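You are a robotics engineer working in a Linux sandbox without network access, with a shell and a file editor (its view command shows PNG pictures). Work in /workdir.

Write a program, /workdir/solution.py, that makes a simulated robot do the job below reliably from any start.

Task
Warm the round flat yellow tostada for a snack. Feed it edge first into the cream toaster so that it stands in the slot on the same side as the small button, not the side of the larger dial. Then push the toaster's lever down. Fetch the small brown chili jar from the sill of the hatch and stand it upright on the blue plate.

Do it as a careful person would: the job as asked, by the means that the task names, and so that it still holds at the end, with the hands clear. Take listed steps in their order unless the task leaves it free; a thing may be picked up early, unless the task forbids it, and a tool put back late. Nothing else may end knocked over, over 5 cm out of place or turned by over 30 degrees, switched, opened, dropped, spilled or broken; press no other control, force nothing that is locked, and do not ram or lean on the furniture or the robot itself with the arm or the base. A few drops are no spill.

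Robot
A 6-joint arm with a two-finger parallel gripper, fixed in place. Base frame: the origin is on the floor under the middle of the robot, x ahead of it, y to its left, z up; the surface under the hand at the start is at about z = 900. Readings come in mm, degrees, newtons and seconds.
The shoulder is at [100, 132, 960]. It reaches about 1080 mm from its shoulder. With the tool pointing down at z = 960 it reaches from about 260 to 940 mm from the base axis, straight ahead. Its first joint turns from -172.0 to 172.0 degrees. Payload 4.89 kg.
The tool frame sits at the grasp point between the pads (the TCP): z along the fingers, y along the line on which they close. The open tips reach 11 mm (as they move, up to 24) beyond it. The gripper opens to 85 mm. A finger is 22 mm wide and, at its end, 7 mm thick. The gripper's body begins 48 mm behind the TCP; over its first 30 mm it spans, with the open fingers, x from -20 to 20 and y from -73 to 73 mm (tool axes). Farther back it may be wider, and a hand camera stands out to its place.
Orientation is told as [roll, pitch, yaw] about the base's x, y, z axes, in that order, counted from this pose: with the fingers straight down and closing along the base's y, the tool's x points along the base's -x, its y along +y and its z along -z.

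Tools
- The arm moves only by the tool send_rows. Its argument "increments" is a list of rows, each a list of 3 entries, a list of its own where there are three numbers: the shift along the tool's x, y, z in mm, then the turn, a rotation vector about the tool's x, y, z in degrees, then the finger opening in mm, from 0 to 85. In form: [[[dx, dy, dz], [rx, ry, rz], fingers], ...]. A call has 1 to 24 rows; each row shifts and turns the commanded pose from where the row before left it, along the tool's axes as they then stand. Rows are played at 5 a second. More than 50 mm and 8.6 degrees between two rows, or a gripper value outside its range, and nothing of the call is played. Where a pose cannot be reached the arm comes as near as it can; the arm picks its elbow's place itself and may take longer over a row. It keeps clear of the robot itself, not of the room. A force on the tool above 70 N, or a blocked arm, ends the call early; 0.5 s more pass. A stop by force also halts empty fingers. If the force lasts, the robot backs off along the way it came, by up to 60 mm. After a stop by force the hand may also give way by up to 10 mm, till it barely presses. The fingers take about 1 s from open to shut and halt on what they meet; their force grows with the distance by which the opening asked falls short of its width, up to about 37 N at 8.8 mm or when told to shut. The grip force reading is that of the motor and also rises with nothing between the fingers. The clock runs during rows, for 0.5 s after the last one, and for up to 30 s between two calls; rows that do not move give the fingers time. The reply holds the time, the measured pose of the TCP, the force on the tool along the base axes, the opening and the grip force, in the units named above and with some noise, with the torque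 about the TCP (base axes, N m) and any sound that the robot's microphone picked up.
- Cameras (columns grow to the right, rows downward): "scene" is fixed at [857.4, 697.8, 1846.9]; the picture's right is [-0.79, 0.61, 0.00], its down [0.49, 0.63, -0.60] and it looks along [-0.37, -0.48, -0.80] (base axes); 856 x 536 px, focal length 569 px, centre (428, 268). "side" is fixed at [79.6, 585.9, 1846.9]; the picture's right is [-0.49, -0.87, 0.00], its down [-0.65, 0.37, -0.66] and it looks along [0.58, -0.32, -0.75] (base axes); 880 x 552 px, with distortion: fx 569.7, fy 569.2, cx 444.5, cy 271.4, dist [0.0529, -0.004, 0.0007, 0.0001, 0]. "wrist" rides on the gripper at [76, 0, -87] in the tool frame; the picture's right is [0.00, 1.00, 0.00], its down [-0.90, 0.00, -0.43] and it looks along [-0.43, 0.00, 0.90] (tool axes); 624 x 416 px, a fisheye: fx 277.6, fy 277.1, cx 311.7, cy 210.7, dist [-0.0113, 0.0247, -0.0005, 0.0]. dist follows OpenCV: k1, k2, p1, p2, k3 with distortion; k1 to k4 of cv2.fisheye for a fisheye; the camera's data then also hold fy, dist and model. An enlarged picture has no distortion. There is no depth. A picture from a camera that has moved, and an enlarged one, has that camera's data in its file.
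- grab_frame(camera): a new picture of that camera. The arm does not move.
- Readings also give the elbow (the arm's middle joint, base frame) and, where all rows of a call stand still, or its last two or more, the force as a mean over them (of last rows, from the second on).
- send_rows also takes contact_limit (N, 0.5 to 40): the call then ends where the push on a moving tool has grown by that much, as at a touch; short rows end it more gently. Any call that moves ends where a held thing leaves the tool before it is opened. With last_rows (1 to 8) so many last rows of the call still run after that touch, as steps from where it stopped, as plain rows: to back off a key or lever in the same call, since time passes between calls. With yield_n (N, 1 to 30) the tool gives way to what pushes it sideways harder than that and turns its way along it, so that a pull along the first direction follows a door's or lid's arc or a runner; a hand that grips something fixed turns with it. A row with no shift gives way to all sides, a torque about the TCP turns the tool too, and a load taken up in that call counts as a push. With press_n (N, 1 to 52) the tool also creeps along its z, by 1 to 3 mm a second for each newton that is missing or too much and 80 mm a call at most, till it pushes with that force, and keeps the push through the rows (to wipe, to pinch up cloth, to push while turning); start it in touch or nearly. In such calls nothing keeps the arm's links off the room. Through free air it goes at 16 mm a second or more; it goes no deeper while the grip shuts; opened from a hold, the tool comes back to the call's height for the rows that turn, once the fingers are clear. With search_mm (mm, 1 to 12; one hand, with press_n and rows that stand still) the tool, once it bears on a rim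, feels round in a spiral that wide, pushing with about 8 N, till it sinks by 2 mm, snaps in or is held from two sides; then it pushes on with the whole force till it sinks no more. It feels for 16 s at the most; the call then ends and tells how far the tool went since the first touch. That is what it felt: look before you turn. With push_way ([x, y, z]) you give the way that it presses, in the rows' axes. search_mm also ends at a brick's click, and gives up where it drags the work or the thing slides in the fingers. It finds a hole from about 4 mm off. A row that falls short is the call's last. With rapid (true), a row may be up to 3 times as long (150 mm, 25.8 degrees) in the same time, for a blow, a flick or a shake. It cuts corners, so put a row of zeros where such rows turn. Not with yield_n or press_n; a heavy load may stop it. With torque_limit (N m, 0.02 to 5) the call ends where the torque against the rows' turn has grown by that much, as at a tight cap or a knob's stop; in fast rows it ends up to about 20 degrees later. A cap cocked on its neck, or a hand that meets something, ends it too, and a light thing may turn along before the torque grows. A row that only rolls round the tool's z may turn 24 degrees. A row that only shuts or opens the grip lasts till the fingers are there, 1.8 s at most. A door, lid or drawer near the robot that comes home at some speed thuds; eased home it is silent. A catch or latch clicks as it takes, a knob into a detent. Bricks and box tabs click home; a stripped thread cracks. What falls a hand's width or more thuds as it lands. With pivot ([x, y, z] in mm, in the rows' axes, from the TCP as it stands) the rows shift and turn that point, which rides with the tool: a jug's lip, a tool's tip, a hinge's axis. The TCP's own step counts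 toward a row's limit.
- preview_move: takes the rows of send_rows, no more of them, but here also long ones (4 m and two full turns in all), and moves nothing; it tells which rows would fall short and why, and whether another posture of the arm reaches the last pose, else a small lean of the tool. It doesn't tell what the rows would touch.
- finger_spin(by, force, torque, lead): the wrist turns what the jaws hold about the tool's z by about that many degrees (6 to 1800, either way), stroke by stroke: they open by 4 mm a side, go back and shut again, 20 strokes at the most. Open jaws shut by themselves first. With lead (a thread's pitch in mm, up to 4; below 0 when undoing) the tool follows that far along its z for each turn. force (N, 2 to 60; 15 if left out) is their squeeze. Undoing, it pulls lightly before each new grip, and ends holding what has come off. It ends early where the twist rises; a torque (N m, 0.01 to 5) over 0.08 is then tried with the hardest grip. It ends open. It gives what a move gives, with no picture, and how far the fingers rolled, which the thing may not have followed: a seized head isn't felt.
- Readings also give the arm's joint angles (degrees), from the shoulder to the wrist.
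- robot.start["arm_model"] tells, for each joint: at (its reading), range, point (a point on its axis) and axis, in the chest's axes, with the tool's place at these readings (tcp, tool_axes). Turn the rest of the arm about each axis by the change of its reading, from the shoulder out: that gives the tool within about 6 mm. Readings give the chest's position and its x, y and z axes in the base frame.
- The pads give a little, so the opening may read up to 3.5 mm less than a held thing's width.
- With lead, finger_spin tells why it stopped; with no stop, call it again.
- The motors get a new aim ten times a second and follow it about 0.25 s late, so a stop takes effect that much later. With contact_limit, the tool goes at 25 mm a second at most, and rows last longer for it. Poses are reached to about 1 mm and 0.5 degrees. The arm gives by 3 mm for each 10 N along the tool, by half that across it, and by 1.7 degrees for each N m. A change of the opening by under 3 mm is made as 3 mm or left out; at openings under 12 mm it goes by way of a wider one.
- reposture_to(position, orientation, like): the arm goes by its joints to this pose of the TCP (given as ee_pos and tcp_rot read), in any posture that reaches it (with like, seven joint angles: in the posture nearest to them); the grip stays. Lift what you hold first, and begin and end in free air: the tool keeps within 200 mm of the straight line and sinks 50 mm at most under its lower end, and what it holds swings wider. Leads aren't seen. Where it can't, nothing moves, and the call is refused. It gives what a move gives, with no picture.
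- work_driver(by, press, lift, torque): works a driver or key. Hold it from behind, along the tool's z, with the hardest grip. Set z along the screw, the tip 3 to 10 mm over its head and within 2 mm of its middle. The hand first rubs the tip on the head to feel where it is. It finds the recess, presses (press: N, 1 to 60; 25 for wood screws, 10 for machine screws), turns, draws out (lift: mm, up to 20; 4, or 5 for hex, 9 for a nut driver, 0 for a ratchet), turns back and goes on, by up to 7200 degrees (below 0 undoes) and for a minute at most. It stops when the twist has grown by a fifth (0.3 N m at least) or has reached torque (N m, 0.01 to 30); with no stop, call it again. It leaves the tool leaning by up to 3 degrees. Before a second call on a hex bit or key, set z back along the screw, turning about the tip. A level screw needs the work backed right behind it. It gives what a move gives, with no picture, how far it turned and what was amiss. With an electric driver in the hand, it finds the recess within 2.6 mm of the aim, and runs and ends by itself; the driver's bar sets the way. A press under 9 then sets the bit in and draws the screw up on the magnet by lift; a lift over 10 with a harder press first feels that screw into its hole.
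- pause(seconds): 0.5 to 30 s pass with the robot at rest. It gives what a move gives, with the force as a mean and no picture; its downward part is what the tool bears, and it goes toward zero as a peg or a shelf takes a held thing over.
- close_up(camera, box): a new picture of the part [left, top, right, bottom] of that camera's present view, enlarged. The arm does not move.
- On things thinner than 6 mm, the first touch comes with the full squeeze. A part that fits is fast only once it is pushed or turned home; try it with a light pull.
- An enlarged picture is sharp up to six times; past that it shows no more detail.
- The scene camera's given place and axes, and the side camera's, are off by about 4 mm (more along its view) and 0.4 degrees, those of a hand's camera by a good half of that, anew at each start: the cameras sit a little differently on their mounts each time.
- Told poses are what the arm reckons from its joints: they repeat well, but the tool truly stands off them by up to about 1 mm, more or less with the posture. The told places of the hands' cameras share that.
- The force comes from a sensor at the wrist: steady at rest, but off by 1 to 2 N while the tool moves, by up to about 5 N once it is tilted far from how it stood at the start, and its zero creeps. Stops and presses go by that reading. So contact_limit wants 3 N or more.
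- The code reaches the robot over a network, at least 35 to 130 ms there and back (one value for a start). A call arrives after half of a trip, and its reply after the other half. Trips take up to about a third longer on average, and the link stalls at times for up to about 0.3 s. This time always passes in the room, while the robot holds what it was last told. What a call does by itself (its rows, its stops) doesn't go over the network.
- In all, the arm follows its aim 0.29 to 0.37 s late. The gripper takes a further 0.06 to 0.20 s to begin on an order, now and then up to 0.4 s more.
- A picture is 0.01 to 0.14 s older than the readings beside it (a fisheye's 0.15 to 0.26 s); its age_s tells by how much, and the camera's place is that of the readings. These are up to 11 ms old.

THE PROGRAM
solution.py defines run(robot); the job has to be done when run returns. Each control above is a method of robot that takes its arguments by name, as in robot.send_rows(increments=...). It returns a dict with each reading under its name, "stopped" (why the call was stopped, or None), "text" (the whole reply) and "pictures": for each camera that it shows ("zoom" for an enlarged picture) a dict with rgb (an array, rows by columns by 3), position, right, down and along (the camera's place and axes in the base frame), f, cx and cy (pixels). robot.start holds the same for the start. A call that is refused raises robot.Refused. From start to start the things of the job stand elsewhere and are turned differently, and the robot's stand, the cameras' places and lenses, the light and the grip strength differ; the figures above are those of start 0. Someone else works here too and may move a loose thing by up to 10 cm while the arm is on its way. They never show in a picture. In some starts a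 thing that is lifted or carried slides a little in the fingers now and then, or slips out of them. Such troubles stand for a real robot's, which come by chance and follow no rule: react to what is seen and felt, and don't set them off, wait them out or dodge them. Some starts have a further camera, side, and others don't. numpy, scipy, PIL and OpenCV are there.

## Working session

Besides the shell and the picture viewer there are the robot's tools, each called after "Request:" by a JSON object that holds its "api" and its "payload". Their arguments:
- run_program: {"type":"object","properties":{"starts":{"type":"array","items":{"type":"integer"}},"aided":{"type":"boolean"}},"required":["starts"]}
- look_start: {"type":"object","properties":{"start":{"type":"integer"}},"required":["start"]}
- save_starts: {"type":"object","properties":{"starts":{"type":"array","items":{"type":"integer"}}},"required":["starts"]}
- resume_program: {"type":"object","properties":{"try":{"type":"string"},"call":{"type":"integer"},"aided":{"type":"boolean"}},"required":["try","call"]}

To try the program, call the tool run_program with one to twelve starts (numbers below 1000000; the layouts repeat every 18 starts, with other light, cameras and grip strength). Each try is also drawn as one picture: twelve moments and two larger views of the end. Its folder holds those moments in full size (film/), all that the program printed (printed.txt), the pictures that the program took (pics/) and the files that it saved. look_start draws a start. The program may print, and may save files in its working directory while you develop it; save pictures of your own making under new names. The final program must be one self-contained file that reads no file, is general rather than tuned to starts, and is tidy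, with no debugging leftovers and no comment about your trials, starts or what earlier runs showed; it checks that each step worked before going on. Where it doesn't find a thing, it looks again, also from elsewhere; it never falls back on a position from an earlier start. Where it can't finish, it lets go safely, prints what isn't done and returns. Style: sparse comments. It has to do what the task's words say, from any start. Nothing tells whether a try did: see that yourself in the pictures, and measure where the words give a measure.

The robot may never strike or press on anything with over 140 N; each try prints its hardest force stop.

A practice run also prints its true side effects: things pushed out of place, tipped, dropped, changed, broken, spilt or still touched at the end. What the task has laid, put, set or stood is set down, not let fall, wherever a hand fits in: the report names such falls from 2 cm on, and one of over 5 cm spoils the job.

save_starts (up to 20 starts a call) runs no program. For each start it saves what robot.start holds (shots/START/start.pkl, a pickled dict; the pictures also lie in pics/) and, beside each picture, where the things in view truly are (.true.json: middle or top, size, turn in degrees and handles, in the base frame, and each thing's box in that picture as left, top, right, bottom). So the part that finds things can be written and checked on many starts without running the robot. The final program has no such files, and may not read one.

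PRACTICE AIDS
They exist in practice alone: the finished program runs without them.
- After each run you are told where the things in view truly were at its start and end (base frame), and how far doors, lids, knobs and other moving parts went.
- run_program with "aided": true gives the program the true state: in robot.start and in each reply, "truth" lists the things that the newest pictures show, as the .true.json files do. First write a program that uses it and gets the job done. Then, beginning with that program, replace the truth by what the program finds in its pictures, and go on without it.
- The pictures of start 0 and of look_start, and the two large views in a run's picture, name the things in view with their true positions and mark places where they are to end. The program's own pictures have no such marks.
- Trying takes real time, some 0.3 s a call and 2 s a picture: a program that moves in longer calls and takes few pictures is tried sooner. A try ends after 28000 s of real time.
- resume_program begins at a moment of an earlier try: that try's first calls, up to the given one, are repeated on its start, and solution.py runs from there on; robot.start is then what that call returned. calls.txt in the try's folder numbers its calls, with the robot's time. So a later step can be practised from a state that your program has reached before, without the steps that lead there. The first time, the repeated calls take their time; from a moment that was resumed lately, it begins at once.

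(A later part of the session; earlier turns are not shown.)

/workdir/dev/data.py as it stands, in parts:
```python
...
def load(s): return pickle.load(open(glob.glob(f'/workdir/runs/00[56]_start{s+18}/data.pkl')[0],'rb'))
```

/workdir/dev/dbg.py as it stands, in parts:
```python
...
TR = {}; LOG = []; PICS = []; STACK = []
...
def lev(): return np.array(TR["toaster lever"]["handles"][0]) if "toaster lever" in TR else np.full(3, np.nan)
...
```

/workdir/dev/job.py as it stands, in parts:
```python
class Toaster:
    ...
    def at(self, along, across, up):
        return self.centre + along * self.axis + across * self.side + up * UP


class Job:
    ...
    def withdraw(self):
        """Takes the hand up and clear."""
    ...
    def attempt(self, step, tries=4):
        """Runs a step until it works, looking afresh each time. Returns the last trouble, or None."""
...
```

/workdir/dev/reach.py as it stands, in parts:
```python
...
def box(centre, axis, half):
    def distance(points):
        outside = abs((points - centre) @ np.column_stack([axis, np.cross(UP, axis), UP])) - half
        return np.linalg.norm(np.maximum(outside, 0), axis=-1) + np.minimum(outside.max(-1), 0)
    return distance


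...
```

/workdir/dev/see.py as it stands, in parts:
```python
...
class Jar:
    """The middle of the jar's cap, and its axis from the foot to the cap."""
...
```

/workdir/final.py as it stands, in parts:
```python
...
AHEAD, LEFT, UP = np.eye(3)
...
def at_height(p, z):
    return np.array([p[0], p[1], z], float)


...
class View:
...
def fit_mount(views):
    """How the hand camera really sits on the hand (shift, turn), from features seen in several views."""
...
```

```bash
cd /workdir && cat dev/calib.py dev/reach.py dev/depth.py; cat dev/dbg.py dev/resume.py dev/mkres.sh dev/lg.sh dev/rep.py dev/ed.py; ls runs | tail -40
```

```text
def fit_mount_shift(views, twist):
    """Where the hand camera sits, from the outline of the open pads against the changing background."""
    light = ndimage.gaussian_filter(brightness(np.max([view.rgb for view in views], 0)), 0.7)
    lens = copy.copy(views[0])
    lens.pos, lens.axes = CAM_AT, CAM_AXES
    lens.remount(np.r_[0, 0, 0, twist])
    edges = [((10, 43.1, 11), (-10, 43.1, 11), -LEFT), ((-11, 43.1, 9), (-11, 43.1, -22), -LEFT),
             ((11, 44.5, 11), (11, 49.5, 11), UP), ((11, 50.6, 10), (11, 50.6, 3), LEFT)]
    outside, inside = (np.vstack([(np.linspace(a, b, 10) + offset * out) * [1, s, 1] for a, b, out in edges for s in (1, -1)])
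                       for offset in (0.7, -0.7))
    best = np.zeros(3)
    for span in (9, 1.5, 0.4):
        shifts = best + np.array(list(itertools.product(np.linspace(-span, span, 19), repeat=3)))
        a, b = (lens.sample(points - (shifts @ CAM_AXES)[:, None], light) for points in (outside, inside))
        best = shifts[np.tanh(2 * (a - b)).mean(1).argmax()]
    return best


def fit_mount(views):
    """How the hand camera really sits on the hand (shift, turn), from features seen in several views."""
    sift = cv2.SIFT_create(1500, contrastThreshold=0.015)
    features = []
    for view in views:
        spots, marks = sift.detectAndCompute(cv2.cvtColor(view.rgb, cv2.COLOR_RGB2GRAY), None)
        features.append((view, view.rays([s.pt for s in spots]) @ view.axes.T, marks))
    pairs = []
    for (v, rays_v, marks_v), (w, rays_w, marks_w) in itertools.combinations(features, 2):
        matches = [m for m, n in cv2.BFMatcher().knnMatch(marks_v, marks_w, 2) if m.distance < 0.75 * n.distance]
        a, b = rays_v[[m.queryIdx for m in matches]], rays_w[[m.trainIdx for m in matches]]
        moved = np.linalg.norm(a - b, axis=1) > 0.02
        pairs.append((v, w, a[moved], b[moved]))

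    def misses(twist, shift):
        R = Rotation.from_rotvec(twist, degrees=True).as_matrix()
        parts = []
        for v, w, a, b in pairs:
            base = unit(w.pos + shift @ w.axes - v.pos - shift @ v.axes)
            a, b = a @ R.T @ v.axes, b @ R.T @ w.axes
            parts.append(v.f[0] * np.cross(a, b) @ base / np.sqrt(np.sum(np.cross(a, base) ** 2 + np.cross(b, base) ** 2, 1)))
        return np.concatenate(parts)

    twist = np.zeros(3)
    good = abs(misses(twist, np.zeros(3))) < 6
    for scale in (1.5, 0.4, 0.4):
        shift = fit_mount_shift(views, twist)
        twist = optimize.least_squares(lambda x: np.r_[misses(x, shift)[good], x], twist, loss="cauchy", f_scale=scale).x
    return np.r_[shift, twist]


def fingertip(opening):
    return np.interp(opening, [0, 30, 44, 58, 72, 85], [23.5, 23.3, 22, 19.5, 16, 11])


def rod(a, b, radius, count=0):
    count = count or int(np.linalg.norm(np.subtract(a, b)) / radius * 1.3) + 2
    return np.column_stack([np.linspace(a, b, count), np.full(count, radius)])


@functools.cache
def hand_balls(opening):
    """The hand as balls (x, y, z, radius) in the tool frame."""
    tip, half = fingertip(opening), opening / 2
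    rods = [rod((0, 0, -70), (0, 0, -90), 22), rod((0, 0, -120), (0, 0, -275), 41),
            rod((40, 0, -120), (81, 0, -100), 22), [[-42, 0, -102, 26]]]
    for s in (1, -1):
        rods += [rod((x, s * (half + 3.7), tip - 3.7), (x, s * (half + 3.7), tip - 12), 4.2) for x in (-7.5, 7.5)]
        rods += [rod((x, s * (half + 7), tip - 13), (x, s * (half + 8), tip - 40), 7.5) for x in (-4.5, 4.5)]
        rods += [rod((x, s * (half + 26), tip - 50), (x, s * 63, -82), 7.5, 11) for x in (-7, 7)]
        rods.append(rod((0, s * (half + 8), tip - 50), (0, s * 26, -80), 19, 5))
    return np.vstack(rods)


def arm_balls(kin, q, tool_balls):
    p, R, joints = kin.forward(q)
    across = unit(joints[4] - joints[3])
    elbow = joints[2] - across * ((joints[2] - joints[3]) @ across)
    links = np.vstack([np.linspace(elbow, joints[3], 9), np.linspace(joints[3], joints[4], 4)])
    return np.vstack([np.column_stack([p + tool_balls[:, :3] @ R.T, tool_balls[:, 3]]),
                      np.column_stack([links, np.full(len(links), 52)])])


def raised(q, degrees):
    """The posture swung up at the shoulder, which works even with the arm stretched out."""
    return q - [0, degrees, 0, 0, 0, 0]


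def spare(distance, balls):
    return (distance(balls[..., :3]) - balls[..., 3]).min(-1)


def box(centre, axis, half):
    def distance(points):
        outside = abs((points - centre) @ np.column_stack([axis, np.cross(UP, axis), UP])) - half
        return np.linalg.norm(np.maximum(outside, 0), axis=-1) + np.minimum(outside.max(-1), 0)
    return distance


class Surroundings:
    """What stands around the jar: the nearest bottle, which can be moved, and a height map of the rest."""
    CELL, CELLS, LAYERS = 4.0, 200, 95

    def __init__(self, cloud, jar):
        self.level = jar.rests_on[2]
        self.corner = at_height(jar.cap - self.CELL * (self.CELLS - 1) / 2, self.level - 20)
        self.layers = self.corner[2] + self.CELL * np.arange(self.LAYERS)
        own = (jar.beside(cloud) < 13) & (cloud[:, 2] < jar.cap[2] + 30)
        near = abs(cloud - jar.cap)[:, :2].max(1) < self.CELL * (self.CELLS / 2 - 1)
        cloud = cloud[near & ~own & (abs(cloud[:, 2] - self.level - 150) < 165)]
        cloud = cloud[spatial.cKDTree(cloud).query(cloud, [12])[0][:, 0] < 7]
        heights = np.zeros((self.CELLS, self.CELLS))
        np.maximum.at(heights, self.cells(cloud), cloud[:, 2])
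        heights = ndimage.median_filter(heights, 3)
        flat = ndimage.binary_opening(abs(heights - self.level) < 12, iterations=2)
        if flat.sum() < 40:
            raise Failed("no surface is seen under the jar")
        # The surface is taken to run on behind the things that stand on it.
        middle, sides, angle = cv2.minAreaRect(np.argwhere(flat).astype(np.float32))
        across = turn(UP, angle)[:2, np.argmin(sides)]
        self.from_edge = (min(sides) / 2 - abs((np.dstack(np.indices(flat.shape)) - middle) @ across)) * self.CELL
        # The surface is mapped a little low: fingertips may come close to it.
        bare = (self.from_edge >= 0) * (self.level - 15)
        self.heights = np.where(heights > self.level + 25, heights, bare)
        self.bottle = min(self.slim_tops(cloud, jar), key=lambda top: np.linalg.norm(top - jar.cap), default=None)
        if self.bottle is not None:
            rings = np.hypot(*np.indices(flat.shape) - np.reshape(self.cells(self.bottle), (2, 1, 1))).round()
            profile = [np.percentile(self.heights[rings == ring], 70) if ring < 11 else 0 for ring in range(40)]
            self.bottle_field = self.signed_distances(np.array(profile))
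            self.heights = np.where(rings < 12, bare, self.heights)
        self.field = self.signed_distances(self.heights)

    def cells(self, points):
        return tuple(np.clip(np.round((points - self.corner)[..., :2] / self.CELL), 0, self.CELLS - 1).astype(int).T)

    def slim_tops(self, cloud, jar):
        labels, count = ndimage.label(self.heights > self.level + 90)
        for label in range(1, count + 1):
            points = cloud[(labels[self.cells(cloud)] == label) & (cloud[:, 2] > self.level + 75)]
            if len(points) < 200:
                continue
            crown = points[points[:, 2] > np.percentile(points[:, 2], 95) - 12]
            top = at_height(np.percentile(crown, [8, 92], axis=0).mean(0), np.median(crown[:, 2]))
            spread = np.percentile(np.linalg.norm((points - top)[:, :2], axis=1), 95)
            if spread < 40 and np.linalg.norm((top - jar.cap)[:2]) < 260 and top[2] < self.level + 220:
                yield top

    def signed_distances(self, heights):
        filled = self.layers <= heights[..., None]
        return (ndimage.distance_transform_edt(~filled) - ndimage.distance_transform_edt(filled)) * self.CELL

    def to_rest(self, points):
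        cells = np.moveaxis(points - self.corner, -1, 0) / self.CELL
        return ndimage.map_coordinates(self.field, cells, order=1, cval=200)

    def to_bottle(self, points):
        if self.bottle is None:
            return np.full(points.shape[:-1], 200.0)
        cells = np.array([np.linalg.norm((points - self.bottle)[..., :2], axis=-1), points[..., 2] - self.corner[2]]) / self.CELL
        return ndimage.map_coordinates(self.bottle_field, cells, order=1, cval=200)

    def distance(self, points):
        return np.minimum(self.to_rest(points), self.to_bottle(points))

    def spot_between(self, start, goal):
        """A spot well within the surface, a little short of where it comes nearest to the goal."""
        spots = self.corner[:2] + self.CELL * np.argwhere(self.from_edge >= min(95, self.from_edge.max()))
        return spots[np.argmin(spatial.distance.cdist(spots, [start[:2], goal[:2]]) @ [0.38, 1])]

    def bottle_shifts(self, jar):
        """Short straight moves that keep the bottle on the sill and off its neighbours."""
        free = ndimage.distance_transform_edt(self.heights <= self.level) * self.CELL
        for length, bearing in itertools.product((38, 70, 100, 140), range(0, 360, 15)):
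            shift = length * turn(UP, bearing) @ AHEAD
            way = np.linspace(self.bottle, self.bottle + shift, 15)
            gaps = np.minimum(free[self.cells(way)], jar.beside(way))
            borne = self.from_edge[self.cells(way)]
            if borne[-1] >= min(borne[0], 38) and gaps.min() >= min(gaps[0] - 1, 40):
                yield shift


def upright_pinches(kin, top, bites, steepest, opening):
    """Level pinches of a standing cylinder that cover so much of its top: pose, opening and handicap."""
    outward = unit(at_height(top - kin.base, 0))
    holds = [(bite, 0) for bite in bites] + [(min(bites), 8)]
    for lean, bearing, flip, (bite, depth) in itertools.product(range(0, steepest + 1, 5), range(-90, 91, 6), (1, -1), holds):
        heading = turn(UP, bearing) @ outward
        R = frame(leaning(heading, lean), flip * (heading + UP))
        covered = min(9 / max(abs(R[2, 0]), 0.1), (19 - depth) / -R[2, 2])
        handicap = 0.12 * abs(lean - 15) + 0.2 * depth + 0.7 * (max(bites) - bite) + 6 * (R[:, 1] @ outward) ** 2
        yield top - (bite - covered) * UP - depth * R[:, 2], R, opening, handicap


def lying_pinches(jar):
    """Pinches across a jar on its side. Those that lean toward its foot can stand it up at once."""
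    slants = (0, 58), (0, JAR_OPENING), (20, 74), (-20, 74), (36, 85), (-36, 85)
    for (skew, opening), pitch, roll, flip, depth in itertools.product(
            slants, range(-60, 61, 10), range(-24, 25, 8), (1, -1), (3, 7, 12)):
        along = turn(UP, skew) @ jar.axis
        R = frame(turn(along, roll) @ leaning(-along, pitch), flip * along)
        at_once = pitch >= (20 if flip > 0 else 35)
        handicap = 0.1 * abs(roll) + 0.2 * abs(skew) + 0.7 * depth + 5 * (not at_once) + 7 * (opening < JAR_OPENING)
        yield jar.middle + 2 * jar.axis - depth * R[:, 2], R, opening, handicap


class Pinches:
    """Those pinches that are in reach and stay above a floor, with the space that the arm sweeps on the way."""

    def __init__(self, kin, poses, width, floor):
        found = []
        shut = hand_balls(width)
        for p, R, opening, handicap in poses:
            q = kin.inverse(p, R)
            if q is None or q[2] < 10 or abs(q[4] - 90) > 65:
                continue
            balls = arm_balls(kin, q, hand_balls(opening))
            if min(np.min(balls[:, 2] - balls[:, 3]), np.min(p[2] + shut[:, :3] @ R[2] - shut[:, 3])) < floor:
                continue
            swept = Rotation.from_rotvec(np.outer([0, 2, 5, 9], turn(UP, q[0]) @ -LEFT), degrees=True).as_matrix()
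            centres = kin.base + (balls[:, :3] - kin.base) @ swept.swapaxes(1, 2)
            sweep = np.column_stack([centres.reshape(-1, 3), np.tile(balls[:, 3], 4)]).astype(np.float32)
            found.append((q, opening, sweep, handicap + 0.3 * max(22 - q[2], 0) + abs(q[5]) / 200))
        if not found:
            raise Failed("it is out of reach")
        self.postures, self.openings, self.balls, self.handicaps = map(np.array, zip(*found))

    def best(self, room):
        k = np.argmax(np.minimum(room, 22) - self.handicaps)
        return (self.postures[k], float(self.openings[k])), room[k]


def depth_maps(views, hidden):
    """Semi-global plane sweep: a point map for each view, on a shared pinhole grid."""
    K = np.array([[170.0, 0, 200], [0, 170.0, 150], [0, 0, 1]])
    cols, rows = np.meshgrid(np.arange(400), np.arange(230))
    rays = np.dstack([cols, rows, np.ones_like(cols)]) @ np.linalg.inv(K).T
    textures = []
    for view in views:
        points = view.pos + rays @ view.axes
        tone = view.sample(points, tones(cv2.GaussianBlur(view.rgb.astype(np.float32), (0, 0), 1.0)))
        grey = tone.mean(2)
        slope = np.dstack([cv2.Sobel(grey, -1, 1, 0), cv2.Sobel(grey, -1, 0, 1)])
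        texture = np.dstack([slope / (np.linalg.norm(slope, axis=2, keepdims=True) + 0.25),
                             tone[..., 0] - tone[..., 2], 0.7 * grey])
        texture[view.sample(points, (~hidden).astype(np.float32)) < 1] = np.nan
        textures.append(texture)
    nearness = np.linspace(1e-5, 1 / 140, 128)
    maps = []
    for view, own in zip(views, textures):
        cost = np.empty((*cols.shape, len(nearness)), np.float32)
        for k, near in enumerate(nearness):
            each = []
            for other, texture in zip(views, textures):
                if other is not view:
                    plane = other.axes @ view.axes.T + np.outer(other.axes @ (view.pos - other.pos), [0, 0, near])
                    seen = cv2.warpPerspective(texture, K @ plane @ np.linalg.inv(K), cols.shape[::-1],
                                               flags=cv2.INTER_LINEAR | cv2.WARP_INVERSE_MAP, borderValue=[np.nan] * 4)
                    each.append(cv2.blur(np.fmin(cv2.transform(cv2.absdiff(seen, own), np.ones((1, 4))), 0.9), (3, 3)))
            cost[..., k] = np.sort(each, 0)[:3].mean(0)
        total = np.zeros_like(cost)
        for way, axes in itertools.product((1, -1), [(0, 1, 2), (1, 0, 2)]):
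            run = 0 * cost.transpose(axes)[0]
            for line, total_line in zip(cost.transpose(axes)[::way], total.transpose(axes)[::way]):
                run = line + np.minimum(np.minimum(run, ndimage.minimum_filter1d(run, 3) + 0.08), 1.0)
                run -= run.min(1, keepdims=True)
                total_line += run
        depth = 1 / nearness[total.argmin(-1)]
        depth[np.isnan(own[..., 0])] = np.nan
        maps.append(depth.astype(np.float32))
    return K, rays, maps


def point_cloud(views, hidden):
    K, rays, maps = depth_maps(views, hidden)
    cloud = []
    for view, depth in zip(views, maps):
        points = view.pos + rays @ view.axes * depth[..., None]
        votes = 0
        for other, other_depth in zip(views, maps):
            p = ((points - other.pos) @ other.axes.T @ K.T).astype(np.float32)
            seen = cv2.remap(other_depth, p[..., 0] / p[..., 2], p[..., 1] / p[..., 2], cv2.INTER_NEAREST)
            votes = votes + (abs(seen - p[..., 2]) < 9)
        cloud.append(points[votes >= 3])
    return np.vstack(cloud)


def hand_mask(view, opening):
    """Pixels of the hand camera that show the fingers or lie outside the lens."""
    rays = view.rays(np.dstack(np.meshgrid(*map(np.arange, view.rgb.shape[1::-1])))) @ view.axes.T
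    hidden = rays[..., 2] < np.cos(np.radians(60))
    for *centre, radius in hand_balls(opening):
        c = CAM_AXES @ (centre - CAM_AT)
        if c[2] > 30:
            hidden |= rays @ unit(c) > np.cos(np.arcsin(min((radius + 4) / np.linalg.norm(c), 1)))
    return hidden


import pickle, time
U = np.array([1, 1, 0]) / 2 ** .5
V = np.array([-1, 1, 0]) / 2 ** .5
TR = {}; LOG = []; PICS = []; STACK = []
def uv(d): return "(%.1f %.1f %.1f)" % (d @ U, d @ V, d[2])
def tc(n): return np.array(TR[n]["centre"]) if n in TR else np.full(3, np.nan)
_note = Arm.note
def note(self, reply):
    for t in reply.get("truth") or []: TR[t["name"]] = t
    r = _note(self, reply)
    LOG.append("  %s t=%.1f p=%s F=%s gap=%.1f/%.0f %s | %s %s %s" % (STACK[-1:], reply["time_s"], self.p, self.force, self.gap, reply["gripper_force"], (reply["stopped"] or "")[:60],
        *["%s/%s" % (tc(n), TR.get(n, {}).get("tilt")) for n in ("dry tostada", "chili jar", "vinegar bottle")]))
    global HELD
    n = min(("dry tostada", "chili jar", "vinegar bottle"), key=lambda n: np.nan_to_num(np.linalg.norm(tc(n) - self.p), nan=1e9))
    if self.opening == 0 and self.gap > 2.5 and np.linalg.norm(tc(n) - self.p) < 90:
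        o = self.R.T @ (tc(n) - self.p)
        if HELD is None: HELD = [o, reply["time_s"], self.p]
        elif np.linalg.norm(o - HELD[0]) > 5:
            print("[%s slid %s +%.0fs dz%.0f]" % (n[-5:], (o - HELD[0]).round(), reply["time_s"] - HELD[1], self.p[2] - HELD[2][2]), end=" "); HELD[0] = o
    else: HELD = None
    return r
HELD = None
Arm.note = note
_look = Job.look
def look(self):
    self.arm.rest(1)
    r = self.robot.grab_frame(camera="wrist")
    for t in r.get("truth") or []: TR[t["name"]] = t
    PICS.append((list(STACK), r["pictures"]["wrist"], self.mount, self.arm.p, self.arm.R, dict(TR)))
    return View(r["pictures"]["wrist"]).remount(self.mount)
Job.look = look
def lev(): return np.array(TR["toaster lever"]["handles"][0]) if "toaster lever" in TR else np.full(3, np.nan)
SAY = {
 "look_round": lambda j, r: str(j.mount.round(1)),
 "study_toaster": lambda j, r: "%s %.1f side %d" % (uv(j.toaster.lever - lev()), np.degrees(np.arctan2(*j.toaster.axis[1::-1])), j.toaster.slot_side),
 "study_edge": lambda j, r: "%.1f %.1f" % ((j.edge[0] - lev()) @ U, np.degrees(np.arctan2(*j.edge[1][1::-1]))),
 "slide_to_edge": lambda j, r: "%s u=%.0f" % (uv(j.tostada - tc("dry tostada")), (tc("dry tostada") - lev()) @ U),
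 "pick_tostada": lambda j, r: "%s" % ((j.arm.R.T @ (tc("dry tostada") - j.arm.p) - j.in_hand).round()),
 "feed_tostada": lambda j, r: uv(tc("dry tostada") - lev()),
 "survey": lambda j, r: uv(j.jar.middle - tc("chili jar")) + ("" if j.jar.upright else " lying %s" % j.jar.axis.round(2)),
 "move_bottle": lambda j, r: str(j.shifted().round()),
 "make_room": lambda j, r: "room %.0f" % (spare(j.around.distance, arm_balls(j.kin, j.jar_grasp[0], hand_balls(j.jar_grasp[1])))),
 "push_lever": lambda j, r: "", "pick_jar": lambda j, r: "%.1f h%.0f l%.0f" % (j.arm.gap, j.in_hand[0].top[2] - j.in_hand[1][2], np.degrees(np.arccos(-j.in_hand[2][2, 2]))),
 "place_jar": lambda j, r: uv(tc("chili jar") - tc("lunch plate")), "tidy_up": lambda j, r: "", "carry_off": lambda j, r: uv(tc("chili jar") - lev()),
}
def wrap(name):
    f = getattr(Job, name)
    def g(self, *a, **k):
        STACK.append(name)
        try:
            r = f(self, *a, **k)
            s = "%s@%.0f %s" % (name, self.arm.reply["time_s"], SAY[name](self, r) if TR or name in ("look_round", "make_room") else "")
            LOG.append(s)
            if VERBOSE or name in ("move_bottle", "make_room", "push_lever", "place_jar", "pick_jar", "carry_off"): print(s, end="; ")
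            return r
        except Failed as e:
            s = "!%s@%.0f %s" % (name, self.arm.reply["time_s"], e); LOG.append(s); (not getattr(e, "told", 0)) and print(s[:70], end="; "); e.told = 1; raise
        finally:
            STACK.pop()
    setattr(Job, name, g)
for n in SAY: wrap(n)
_sd = slid_down
def slid_down(view, jar):
    s = _sd(view, jar); print("sd %d/%.0f" % (s, jar.middle[2] - tc("chili jar")[2]), end=" "); return s
_run = run
VERBOSE = False
def run(robot):
    try: _run(robot)
    finally:
        open("log.txt", "w").write("\n".join(LOG)); pickle.dump((robot.start, PICS), open("pics.pkl", "wb"))


def _run(robot):
    s, P = pickle.load(open("/workdir/runs/SRC/pics.pkl", "rb"))
    for k in s:
        if k not in robot.start or k == "pictures": robot.start[k] = s[k]
    TR.update(P[-1][5])
    job = Job(robot)
    job.mount = fit_mount([View(s["pictures"]["wrist"])] + [View(p[1]) for p in P[:6]])
    t = Toaster(lev() + 148.5 * U + 27 * UP, U)
    job.solids["toaster"] = box(t.at(-10, 0, -95), U, (150, 85, 95))
    job.solids["counter"] = box(at_height(lev() + 725 * U, 0), U, (1000, 2000, 924))
    job.solids["sill"] = box(at_height(lev() + 392 * U, 0), U, (112, 2000, 1070))
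    job.jar = Jar(at_height(P[0][5]["chili jar"]["centre"], 1136))
    job.withdraw()
    print(job.attempt(job.serve_jar, tries=7), job.attempt(job.tidy_up))
    job.withdraw()
VERBOSE = True
cd /workdir; bash build.sh dbg; sed "s/SRC/$1/" dev/resume.py >> solution.py
# usage: lg.sh run from to
awk -v a=$2 -v b=$3 '{ if (match($0,/t=[0-9.]+/)) {t=substr($0,RSTART+2,RLENGTH-2)+0; if (t>=a&&t<=b) print} else if (t>=a&&t<=b) print }' /workdir/runs/$1*/log.txt | sed -e 's/  */ /g' -e "s/\['//;s/'\]//" -e 's/\[ /[/g' -e 's/\. / /g' -e 's/\.\]/]/g' | awk -F'|' -v k=${4:-2} '{ if (NF>1) {split($2,x,"] *"); n=split($2,y,"["); print substr($1,1,120) "[" y[k+1]} else print }'
import sys,pickle,glob,time
sys.path.insert(0,'/workdir'); sys.path.insert(0,'/workdir/dev')
from final import *
from mont import mont
exec(open('/workdir/dev/truesdf.py').read())
def runpics(name):
    s,P=pickle.load(open(glob.glob(f'/workdir/runs/{name}*/pics.pkl')[0],'rb'))
    return s,P,[View(p[1]).remount(p[2]) for p in P]
def hpic(h,lo=1050,hi=1330):
    return cv2.applyColorMap(np.clip((h-lo)/(hi-lo)*255,0,255).astype(np.uint8),cv2.COLORMAP_TURBO)
def sub(path, a, b, count=1):
    s=open(path).read()
    assert a in s, (path, a)
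    open(path,'w').write(s.replace(a,b,count))
def between(path, a, b, new):
    s=open(path).read()
    i=s.index(a); j=s.index(b,i) if b else len(s)
    open(path,'w').write(s[:i]+new+s[j:])
J,S,RE,H,D,C,M,G=['/workdir/dev/%s.py'%n for n in ('job','see','reach','head','dbg','calib','motion','geom')]
014_start42
014_start43
014_start44
015_start39
016_start45
016_start46
016_start47
016_start48
016_start49
016_start50
016_start51
016_start52
016_start53
017_start50
018_start50
019_start54
019_start55
019_start56
019_start57
019_start58
019_start59
019_start60
019_start61
019_start62
020_start39
020_start47
020_start50
020_start55
021_start63
021_start64
021_start65
021_start66
021_start67
021_start68
021_start69
021_start70
021_start71
021_start72
021_start73
021_start74
```

```bash
cd /workdir && ls shots | head -30; ls shots/2 shots/2/pics 2>/dev/null; ls runs/021_start74; grep -n "" runs/021_start74/calls.txt | awk -F: '{print $0}' | sed -n '/17[0-9]\./p;/18[0-9]\./p' | cut -c1-140 | head -30; bash dev/lg.sh 021_start74 165 200 | cut -c1-150
```

```text
0
1
10
11
12
13
14
15
16
17
2
3
4
5
6
7
8
9
shots/2:
pics
start.pkl

shots/2/pics:
000_scene.json
000_scene.png
000_scene.true.json
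000_side.json
000_side.png
000_side.true.json
000_wrist.json
000_wrist.png
000_wrist.true.json
calls.txt
film
film.png
log.txt
pics
pics.pkl
printed.txt
solution.py
98:98 170.8 s send_rows
99:99 172.9 s send_rows
100:100 175.7 s send_rows
101:101 177.0 s send_rows
102:102 179.1 s send_rows
103:103 183.8 s send_rows
104:104 188.5 s send_rows
105:105 189.5 s send_rows
106:106 189.6 s grab_frame
 pick_jar t=166.6 p=[594.3 652.4 1173 ] F=[1.5 -0.8 -1.6] gap=68.0/0 [nan nan nan]/None 
 pick_jar t=167.5 p=[594.2 652.4 1173.1] F=[1.6 -0.9 -1.2] gap=68.0/0 [nan nan nan]/None 
 pick_jar t=170.8 p=[601.8 657.7 1127.3] F=[1.9 -1.2 -1.7] gap=68.0/0 [nan nan nan]/None 
 pick_jar t=172.9 p=[601.9 657.6 1127 ] F=[1.9 -0.7 -1.9] gap=44.8/37 [nan nan nan]/None 
 pick_jar t=175.7 p=[587.7 650.9 1187 ] F=[1.5 -0.4 -2.2] gap=28.1/1 stopped in row 9: the held thing left the tool; the[nan nan nan]/None 
!pick_jar@176 stopped in row 9: the held thing left the tool; the commanded pose is now the measured one
 [] t=177.0 p=[587.7 651 1186.9] F=[1.2 -0.5 -2 ] gap=0.0/22 [nan nan nan]/None 
 [] t=179.1 p=[544.8 628.3 1312 ] F=[1.2 -1.2 -1.8] gap=0.0/22 [nan nan nan]/None 
 [] t=183.8 p=[510.4 611 1316.9] F=[0 -1.2 -1.4] gap=68.4/0 [nan nan nan]/None 
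 [] t=188.5 p=[500.5 569 1402.7] F=[-1.6 -1.8 -2.2] gap=68.4/0 [nan nan nan]/None 
 [] t=189.5 p=[500.6 569 1402.5] F=[-1.4 -1.7 -2.3] gap=68.4/0 [nan nan nan]/None 
 survey t=191.3 p=[495.7 483.4 1402.6] F=[-0.5 -1.7 -2.4] gap=68.4/0 [nan nan nan]/None 
 survey t=192.2 p=[495.7 483.6 1402.6] F=[-0.4 -1.4 -1.9] gap=68.4/0 [nan nan nan]/None 
 survey t=193.8 p=[563 519 1403] F=[-0.7 -2 -1.8] gap=68.4/0 [nan nan nan]/None 
 survey t=194.7 p=[563 519 1402.7] F=[-0.8 -1.9 -1.6] gap=68.4/0 [nan nan nan]/None 
 survey t=197.2 p=[500.6 569.6 1402.9] F=[-0.4 -2.3 -2.3] gap=68.4/0 [nan nan nan]/None 
 survey t=198.1 p=[500.6 569.7 1402.9] F=[-0.7 -2.2 -2 ] gap=68.4/0 [nan nan nan]/None 
 survey t=199.8 p=[439.3 619.2 1401.6] F=[-1.2 -2.3 -1.6] gap=68.4/0 [nan nan nan]/None 
```

```bash
cd /workdir && cat runs/021_start69/printed.txt | head -20; bash dev/lg.sh 021_start69 185 215 | cut -c1-150; sed -n '/ 19[0-9]\./p;/ 20[0-9]\./p' runs/021_start69/calls.txt | cut -c1-120 | head -40; cat dev/truths.py; cat dev/track.py
```

```text
move_bottle@166 ; make_room@166 room 15; push_lever@184 ; !pick_jar@202 stopped in row 10: the held thing left the tool; the com; make_room@212 room 14; make_room@228 room 13; make_room@244 room 14; !pick_jar@254 the jar is not between the fingers; make_room@263 room 14; make_room@280 room 14; make_room@296 room 14; !pick_jar@307 the jar is not between the fingers; make_room@316 room 14; make_room@332 room 14; make_room@349 room 14; !pick_jar@360 the jar is not between the fingers; make_room@369 room 14; make_room@385 room 14; make_room@402 room 14; !pick_jar@412 the jar is not between the fingers; make_room@421 room 14; make_room@438 room 14; make_room@454 room 14; !pick_jar@465 the jar is not between the fingers; make_room@474 room 13; make_room@490 room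 14; make_room@506 room 14; !pick_jar@517 the jar is not between the fingers; Not done: the jar is not on the plate (the jar is not between the fingers).
 pick_jar t=188.0 p=[715.7 303 1200.1] F=[-1.3 0.9 1.1] gap=68.0/0 [nan nan nan]/None 
 pick_jar t=191.3 p=[469.5 655 1269.7] F=[-1.8 1 0.5] gap=68.0/0 [nan nan nan]/None 
 pick_jar t=193.3 p=[493.6 677.5 1166.7] F=[-1 0.9 0.4] gap=68.0/0 [nan nan nan]/None 
 pick_jar t=194.2 p=[493.4 677.5 1166.9] F=[-1.3 1.3 0.1] gap=68.0/0 [nan nan nan]/None 
 pick_jar t=197.4 p=[500.3 683.4 1118.4] F=[-1 1.2 1 ] gap=68.0/0 [nan nan nan]/None 
 pick_jar t=199.5 p=[500.5 683.2 1118.8] F=[-0.1 2.2 3.6] gap=44.9/38 [nan nan nan]/None 
 pick_jar t=202.1 p=[500.3 683.6 1183 ] F=[-1.2 0.8 0.4] gap=29.9/1 stopped in row 10: the held thing left the tool; the[nan nan nan]/None 
!pick_jar@202 stopped in row 10: the held thing left the tool; the commanded pose is now the measured one
 [] t=203.4 p=[500.3 683.6 1182.6] F=[-0.5 1.1 0.5] gap=0.0/31 [nan nan nan]/None 
 [] t=205.5 p=[463.3 649.4 1315.4] F=[-1.1 1.7 0.3] gap=0.0/32 [nan nan nan]/None 
 [] t=210.4 p=[415.3 580.2 1401.9] F=[-0.4 -0.4 1.1] gap=68.3/0 [nan nan nan]/None 
 [] t=211.5 p=[415.2 580.2 1402.1] F=[-1 -0.2 0.9] gap=68.3/0 [nan nan nan]/None 
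make_room@212 room 14
106 191.3 s send_rows
107 193.3 s send_rows
108 194.2 s send_rows
109 194.3 s grab_frame
110 197.4 s send_rows
111 199.5 s send_rows
112 202.1 s send_rows
113 203.4 s send_rows
114 205.5 s send_rows
import json,glob
def things(s):
    T={}
    for f in glob.glob(f'/workdir/shots/{s}/pics/*.true.json'):
        for t in json.load(open(f))['things']: T.setdefault(t['name'],{}).update(t)
    return T
exec(open('/workdir/dev/rep.py').read())
out=pickle.load(open('/tmp/clouds.pkl','rb'))
class R_: 
    def __init__(s,st): s.start=st
im=np.full((620,760,3),255,np.uint8)
def px(u,v): return (int(850-v),int(530-u*0.75-0))
cv2.rectangle(im,px(280,850),px(505,100),(200,200,200),-1); cv2.rectangle(im,px(-275,420),px(280,100),(180,220,220),-1)
for k,(s,cloud,cap,tr) in out.items():
    j=Job(R_(s)); j.jar=Jar(cap); t=time.time(); j.around=a=Surroundings(cloud,j.jar); t=time.time()-t; j.solids['sill']=a.distance
    j.plate=at_height(tr['lunch plate']['centre'],924); h=np.array(tr['toaster lever']['handles'][0]); h[2]=1063
    T=Toaster(h + 148.5 * U + 27 * UP, U); j.toaster=T
    j.solids["toaster"] = box(T.at(-10, 0, -95), U, (150, 85, 95))
    j.solids["counter"] = box(at_height(h + 725 * U, 0), U, (1000, 2000, 924))
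    def mb(shifts):
        if not shifts: return False
        a.bottle=a.bottle+shifts[0]; j.set_aside.append((0,shifts[0])); return True
    j.move_bottle=mb
    j.make_room()
    arm=j.arm; log=[]; cups=[]
    def cup(P):
        r=np.linalg.norm((P-h-368*U-215*V)[...,:2],axis=-1)-42; z=P[...,2]-1212
        return np.hypot(np.maximum(r,0),np.maximum(z,0))+np.minimum(np.maximum(r,z),0)
    def note(q):
        arm.q=q; arm.p,arm.R,_=j.kin.forward(q); log.append(arm.p)
        cups.append(spare(cup,arm_balls(j.kin,q,np.vstack([hand_balls(45),j.load]))))
    def put(q,*a,**k):
        for x in np.linspace(arm.q,q,12): note(x)
        return True
    def line(p,R=None,*a,**k):
        R=arm.R if R is None else R; p0,R0=arm.p,arm.R; spin=Rotation.from_matrix(R@R0.T).as_rotvec()
        for t in np.linspace(0,1,12): note(j.kin.inverse(p0+(p-p0)*t,Rotation.from_rotvec(spin*t).as_matrix()@R0))
        return True
    arm.swing=put; arm.follow=lambda path,pace:[note(j.kin.inverse(*path(t))) for t in np.linspace(0,1,20)]; note(j.jar_grasp[0]); arm.gap=45
    p,R,jar=arm.p,arm.R,j.jar; j.in_hand=jar,p,R
    j.load=rod(R.T @ (jar.cap - p), R.T @ (jar.foot + 5 * jar.axis - p), JAR_RADIUS + 3)
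    put(j.lifted(arm.q,65)); j.carry_off(); n=len(log); q,R2,_=j.over_plate(); j.go_straight(q,35)
    L=np.array([((x-h)@U,(x-h)@V,x[2]) for x in log])
    off=L[L[:,0]<280]
    print(k%18,'%.1f'%t,'via',L[n-1].round(),'max v %.0f'%off[:,1].max(),'end',L[-1].round(),'cup %.0f'%min(cups))
    cv2.polylines(im,[np.int32([px(u,v) for u,v,z in L])],False,tuple(int(c) for c in np.random.randint(0,200,3)),1)
cv2.imwrite('/tmp/a.png',im[100:])
```

```bash
cd /workdir && cat > dev/resume.py <<'E'


def _run(robot):
    import json, glob
    s, P = pickle.load(open("/workdir/runs/SRC/pics.pkl", "rb"))
    for k in s:
        if k not in robot.start or k == "pictures": robot.start[k] = s[k]
    T = {}
    for f in glob.glob("/workdir/shots/%d/pics/*.true.json" % (int("SRC".split("start")[1]) % 18)):
        for t in json.load(open(f))["things"]: T.setdefault(t["name"], {}).update(t)
    TR.update(T)
    job = Job(robot)
    job.mount = fit_mount([View(s["pictures"]["wrist"])] + [View(p[1]) for p in P[:6]])
    h = at_height(lev(), 1063)
    t = Toaster(h + 148.5 * U + 27 * UP, U)
    job.solids["toaster"] = box(t.at(-10, 0, -95), U, (150, 85, 95))
    job.solids["counter"] = box(at_height(h + 725 * U, 0), U, (1000, 2000, 924))
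    job.solids["sill"] = box(at_height(h + 392 * U, 0), U, (112, 2000, 1070))
    job.jar = Jar(at_height(T["chili jar"]["centre"], 1136))
    job.withdraw()
    print(job.attempt(job.serve_jar, tries=7), job.attempt(job.tidy_up))
    job.withdraw()
VERBOSE = True
E
[ -f /tmp/clouds.pkl ] || cp dev/clouds.pkl /tmp/clouds.pkl; bash dev/mkres.sh 021_start74; python3 dev/track.py
```

```text
9 0.8 via [ 376.  378. 1200.] max v 320 end [ -44.  159. 1119.] cup 20
10 0.7 via [ 379.  511. 1205.] max v 458 end [-160.  260. 1142.] cup 138
11 0.7 via [ 381.  384. 1209.] max v 338 end [ -38.  208. 1153.] cup 56
12 0.6 via [ 378.  387. 1208.] max v 339 end [  -7.  204. 1153.] cup 52
13 0.7 via [ 381.  443. 1202.] max v 397 end [-165.  226. 1131.] cup 87
14 0.7 via [ 376.  403. 1315.] max v 358 end [  -5.  232. 1173.] cup 102
15 0.7 via [ 342.  431. 1307.] max v 388 end [  -8.  224. 1178.] cup 128
16 0.7 via [ 378.  424. 1202.] max v 374 end [  -6.  235. 1131.] cup 66
17 0.6 via [ 372.  403. 1211.] max v 340 end [  55.  202. 1173.] cup 58
0 0.7 via [ 370.  445. 1212.] max v 401 end [  -4.  277. 1182.] cup 114
1 0.6 via [ 371.  379. 1210.] max v 344 end [   6.  245. 1178.] cup 59
2 0.7 via [ 381.  363. 1226.] max v 315 end [  -4.  181. 1131.] cup 37
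3 0.6 via [ 377.  408. 1205.] max v 337 end [  41.  183. 1142.] cup 36
4 0.7 via [ 369.  448. 1211.] max v 410 end [ -20.  304. 1182.] cup 124
5 0.6 via [ 378.  408. 1205.] max v 364 end [  -9.  241. 1153.] cup 68
6 0.7 via [ 374.  418. 1211.] max v 387 end [ -73.  269. 1178.] cup 100
7 0.6 via [ 376.  434. 1224.] max v 379 end [ -40.  228. 1106.] cup 75
8 0.7 via [ 375.  431. 1188.] max v 399 end [ -59.  308. 1182.] cup 109
```

Request:
{"api": "resume_program", "payload": {"try": "021_start74", "call": 102, "aided": true}}

```text
start 74: the program ran to its end; ended at 623 s after 265 calls; force stops 0; side effects: chili jar o1 tipped; picture: runs/022_start74/film.png
truly, at the start (base frame, mm): dry tostada middle [709.0, -93.0, 902.0], turned 58.0 degrees; left toaster slot top [887.0, 106.0, 1020.0], turned 45.0 degrees; toaster lever middle [885.0, 64.0, 1026.0], slid to -0.0 (shut 0.0, open 76.0); chili jar middle [598.0, 663.0, 1107.0], turned 140.0 degrees; lunch plate middle [692.0, 223.0, 912.0], turned -72.0 degrees
truly, at the end (base frame, mm): dry tostada middle [890.0, 118.0, 1072.0], turned -23.0 degrees; left toaster slot top [887.0, 106.0, 1020.0], turned 45.0 degrees; toaster lever middle [885.0, 64.0, 1026.0], slid to -0.0 (shut 0.0, open 76.0); chili jar middle [693.0, 223.0, 928.0], turned 0.0 degrees; lunch plate middle [692.0, 223.0, 912.0], turned -72.0 degrees
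truly, parts that move: toaster lever slides from 0 (shut) to 76 (open) mm: -0 at the start, -0 to 76 on the way, -0 at the end; toaster cancel button slides from 0 (shut) to 2 (open) mm: -0 at the start, -0 to -0 on the way, -0 at the end; toaster browning dial turns from 0 (shut) to 250 (open) degrees: 100 at the start, 100 to 100 on the way, 100 at the end; top school drawer slides from 0 (shut) to 400 (open) mm: 0 at the start, 0 to 0 on the way, 0 at the end; top baking drawer slides from 0 (shut) to 400 (open) mm: 0 at the start, 0 to 0 on the way, 0 at the end
!survey@219 no surface is seen under the jar; survey@240 (9.8 -5.2 2.2) lying [-0.26  0.97  0.  ]; move_bottle@269 [-19.  33.   0.]; make_room@269 room 24; !pick_jar@278 the hand meets something beside the jar; survey@297 (-0.8 -2.8 6.8) lying [-0.17  0.98  0.  ]; make_room@297 room 19; sd -6/6 pick_jar@322 44.5 h-12 l26; carry_off@326 (398.1 371.2 93.0); place_jar@342 (9.9 -7.1 16.0); survey@364 (5.0 -2.1 -0.3) lying [1. 0. 0.]; make_room@364 room 24; [i jar slid [ 2.  0. 16.] +3s dz64] sd 22/16 sd 4/1 pick_jar@405 41.6 h-3 l0; carry_off@407 (93.3 253.1 43.0); place_jar@423 (-1.4 4.2 15.0); survey@447 (4.1 -1.5 5.5) lying [ 0.87 -0.5   0.  ]; make_room@447 room 25; sd 6/6 pick_jar@471 41.9 h-7 l20; carry_off@473 (86.3 263.0 42.0); place_jar@490 (2.8 -1.4 15.0); survey@508 (-2.2 -0.8 5.6) lying [ 0.64 -0.77  0.  ]; make_room@508 room 21; sd 4/5 pick_jar@534 41.9 h-7 l20; carry_off@536 (85.6 256.7 42.0); place_jar@553 (1.4 -1.4 15.0); survey@572 (-1.7 0.0 6.0) lying [ 0.34 -0.94  0.  ]; make_room@572 room 26; sd 6/6 pick_jar@598 41.9 h-7 l20; carry_off@600 (85.6 256.7 42.0); place_jar@615 (0.7 -0.7 16.0); tidy_up@622 ; the jar is not seen standing on the plate None
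```

```bash
cd /workdir && bash dev/lg.sh 022_start74 270 425 | cut -c1-170 | grep -v "^ survey"
```

```text
 pick_jar t=272.1 p=[561.8 687.3 1257.9] F=[0 -1.3 -1.2] gap=85.1/0 [582 712 1093]/89 
 pick_jar t=274.1 p=[585.9 706.7 1153.4] F=[0.2 -1.2 -1.4] gap=85.1/0 [582 712 1093]/89 
 pick_jar t=275.0 p=[585.8 706.7 1153.6] F=[0.4 -1.2 -1.4] gap=85.1/0 [582 712 1093]/89 
 pick_jar t=277.5 p=[589.6 707.7 1125.8] F=[0.1 -0.7 -1.8] gap=85.1/0 stopped in row 9: the force on the tool changed by[584 715 1092]/89 
!pick_jar@278 the hand meets something beside the jar
 [] t=278.9 p=[589.4 707.6 1126.5] F=[0.2 -0.6 -1.5] gap=85.1/0 [584 715 1092]/89 
 [] t=281.0 p=[560.6 685.1 1259 ] F=[-0.7 -1.3 -1.5] gap=85.1/0 [584 715 1092]/89 
 [] t=283.1 p=[513.4 648.2 1388.2] F=[-0.5 -2 -1.7] gap=85.1/0 [584 715 1092]/89 
survey@297 (-0.8 -2.8 6.8) lying [-0.17 0.98 0 ]
make_room@297 room 19
 pick_jar t=310.0 p=[554.5 683 1261.4] F=[-0.5 -1.9 -1.6] gap=85.1/0 [584 715 1092]/89 
 pick_jar t=311.9 p=[577.7 702.9 1157.1] F=[0.1 -1.3 -0.9] gap=85.1/0 [584 715 1092]/89 
 pick_jar t=312.9 p=[577.8 702.8 1157.2] F=[0.3 -1.3 -0.7] gap=85.1/0 [584 715 1092]/89 
 pick_jar t=316.1 p=[588.7 706.2 1110.6] F=[0.1 -1.4 -0.9] gap=85.1/0 [584 715 1092]/89 
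 pick_jar t=318.6 p=[588.7 706.3 1110.6] F=[0.3 -1.3 -0.4] gap=44.5/36 [578 728 1092]/89 
 pick_jar t=321.4 p=[589.3 706.3 1174.1] F=[0.4 -1 -1.9] gap=44.5/36 [578 727 1156]/89 
 pick_jar t=322.3 p=[589.4 706.2 1174 ] F=[0.6 -1.1 -2.3] gap=44.5/36 [578 727 1156]/89 
pick_jar@322 44.5 h-12 l26
 carry_off t=325.9 p=[807.6 503.7 1174.3] F=[-0.4 -1 -2.1] gap=43.2/33 [819 524 1156]/92 
carry_off@326 (398.1 371.2 93.0)
 place_jar t=329.2 p=[625.1 262.5 1152.7] F=[-0.2 0.5 -1.5] gap=43.2/32 [647 258 1133]/97 
 place_jar t=330.1 p=[625.2 262.7 1152.7] F=[-0.2 0.5 -1.1] gap=43.2/32 [647 259 1133]/97 
 place_jar t=332.8 p=[685.1 224.8 985.4] F=[-0.5 -0.6 -1.6] gap=43.2/32 [707 221 965]/99 
 place_jar t=333.7 p=[685.2 224.9 985.2] F=[-0.7 -0.3 -1.4] gap=43.2/32 [707 221 964]/99 
 place_jar t=337.2 p=[685.5 224.4 953.4] F=[-0.5 -0.5 -1.1] gap=43.2/33 stopped in row 14: the force on the tool changed[707 220 933]/98 
 place_jar t=338.6 p=[685.5 224.3 953.5] F=[-0.4 -0.3 -0.4] gap=68.0/0 [704 225 928]/89 
 place_jar t=340.5 p=[674.6 231.1 1030.8] F=[0.1 -0.6 -0.9] gap=68.0/0 [704 225 928]/89 
 place_jar t=342.4 p=[624.4 261.9 1152.4] F=[-0.1 0 -0.4] gap=68.0/0 [704 225 928]/89 
place_jar@342 (9.9 -7.1 16.0)
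 [] t=343.3 p=[624.7 261.8 1152.3] F=[-0.4 -0.2 -0.7] gap=68.0/0 [704 225 928]/89 
 [] t=344.8 p=[624.6 261.8 1152.3] F=[-0.6 -0.4 -0.3] gap=68.0/0 [704 225 928]/89 
 [] t=346.9 p=[570.3 242 1285.4] F=[-0.1 -0.9 -1.2] gap=68.0/0 [704 225 928]/89 
survey@364 (5.0 -2.1 -0.3) lying [1 0 0]
make_room@364 room 24
 pick_jar t=377.2 p=[590.3 231.4 1179.6] F=[-0.9 -1 -0.9] gap=68.0/0 [704 225 928]/89 
 pick_jar t=380.5 p=[700 226.4 1087.1] F=[-0.4 -0.9 0.2] gap=68.0/0 [704 225 928]/89 
 pick_jar t=382.4 p=[711 227 979.8] F=[0.2 -0.1 0 ] gap=68.0/0 [704 225 928]/89 
 pick_jar t=383.3 p=[711 227 979.9] F=[0.2 -0.1 -0.4] gap=68.0/0 [704 225 928]/89 
 pick_jar t=386.6 p=[707.1 227.1 931.2] F=[0.1 -0.6 -0.2] gap=68.0/0 [704 225 928]/89 
 pick_jar t=388.7 p=[707.2 227 931.6] F=[0.1 -0.4 1.9] gap=41.6/37 [704 227 927]/89 
 pick_jar t=391.4 p=[707 225.8 995.1] F=[0.5 0.3 -1.3] gap=41.9/38 [702 226 975]/91 
 pick_jar t=392.4 p=[707.1 226 994.7] F=[0.4 0.4 -1.1] gap=41.9/38 [702 226 975]/91 
 pick_jar t=395.6 p=[708.1 227.6 947.8] F=[0.5 -0.2 -1 ] gap=41.9/38 stopped in row 13: the force on the tool changed by[703 228 928]/90 
 pick_jar t=396.9 p=[708.1 227.6 947.9] F=[0.6 -0.5 -0.1] gap=67.7/0 [703 228 927]/89 
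 pick_jar t=398.9 p=[707.1 226.8 930.9] F=[-0.1 -0.2 0.8] gap=67.7/0 [703 228 927]/89 
 pick_jar t=401.2 p=[707.1 226.7 931 ] F=[-0.5 -0.1 0.5] gap=41.6/37 [703 227 927]/89 
 pick_jar t=403.9 p=[706.7 226.5 994.8] F=[-0.1 -0.7 -1 ] gap=41.6/38 [702 227 991]/90 
 pick_jar t=404.8 p=[706.8 226.4 994.8] F=[-0.2 -0.6 -1.7] gap=41.6/38 [703 227 991]/90 
pick_jar@405 41.6 h-3 l0
 carry_off t=406.8 p=[690.1 224.3 1110.3] F=[-0.7 0 -1.3] gap=41.6/37 [687 225 1106]/80 
carry_off@407 (93.3 253.1 43.0)
 place_jar t=408.8 p=[688.3 220.8 1160.9] F=[0.4 -0.1 -2 ] gap=41.6/38 [684 222 1157]/89 
 place_jar t=409.7 p=[688.5 220.9 1160.8] F=[0 -0.1 -2.2] gap=41.6/38 [684 222 1157]/89 
 place_jar t=412.5 p=[691.8 223.4 976.1] F=[-0.1 -0.1 -1.2] gap=41.6/37 [688 225 972]/89 
 place_jar t=413.4 p=[691.7 223.4 976 ] F=[0.1 0 -1.4] gap=41.6/37 [688 225 972]/89 
 place_jar t=417.9 p=[691.7 223.6 931 ] F=[0.2 -0.3 1.3] gap=41.6/38 stopped in row 19: the force on the tool changed by[688 225 927]/89 
 place_jar t=419.2 p=[691.7 223.6 931 ] F=[0.1 0 0.5] gap=68.4/0 [688 225 927]/89 
 place_jar t=421.1 p=[691.3 223.5 1011.1] F=[-0.3 -0.4 -0.4] gap=68.4/0 [688 225 927]/89 
 place_jar t=423.0 p=[688 220.8 1161.1] F=[-0.3 -0.1 -0.9] gap=68.4/0 [688 225 927]/89 
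place_jar@423 (-1.4 4.2 15.0)
 [] t=423.9 p=[688.1 220.8 1160.8] F=[-0.2 -0.1 -0.9] gap=68.4/0 [688 225 927]/89 
```

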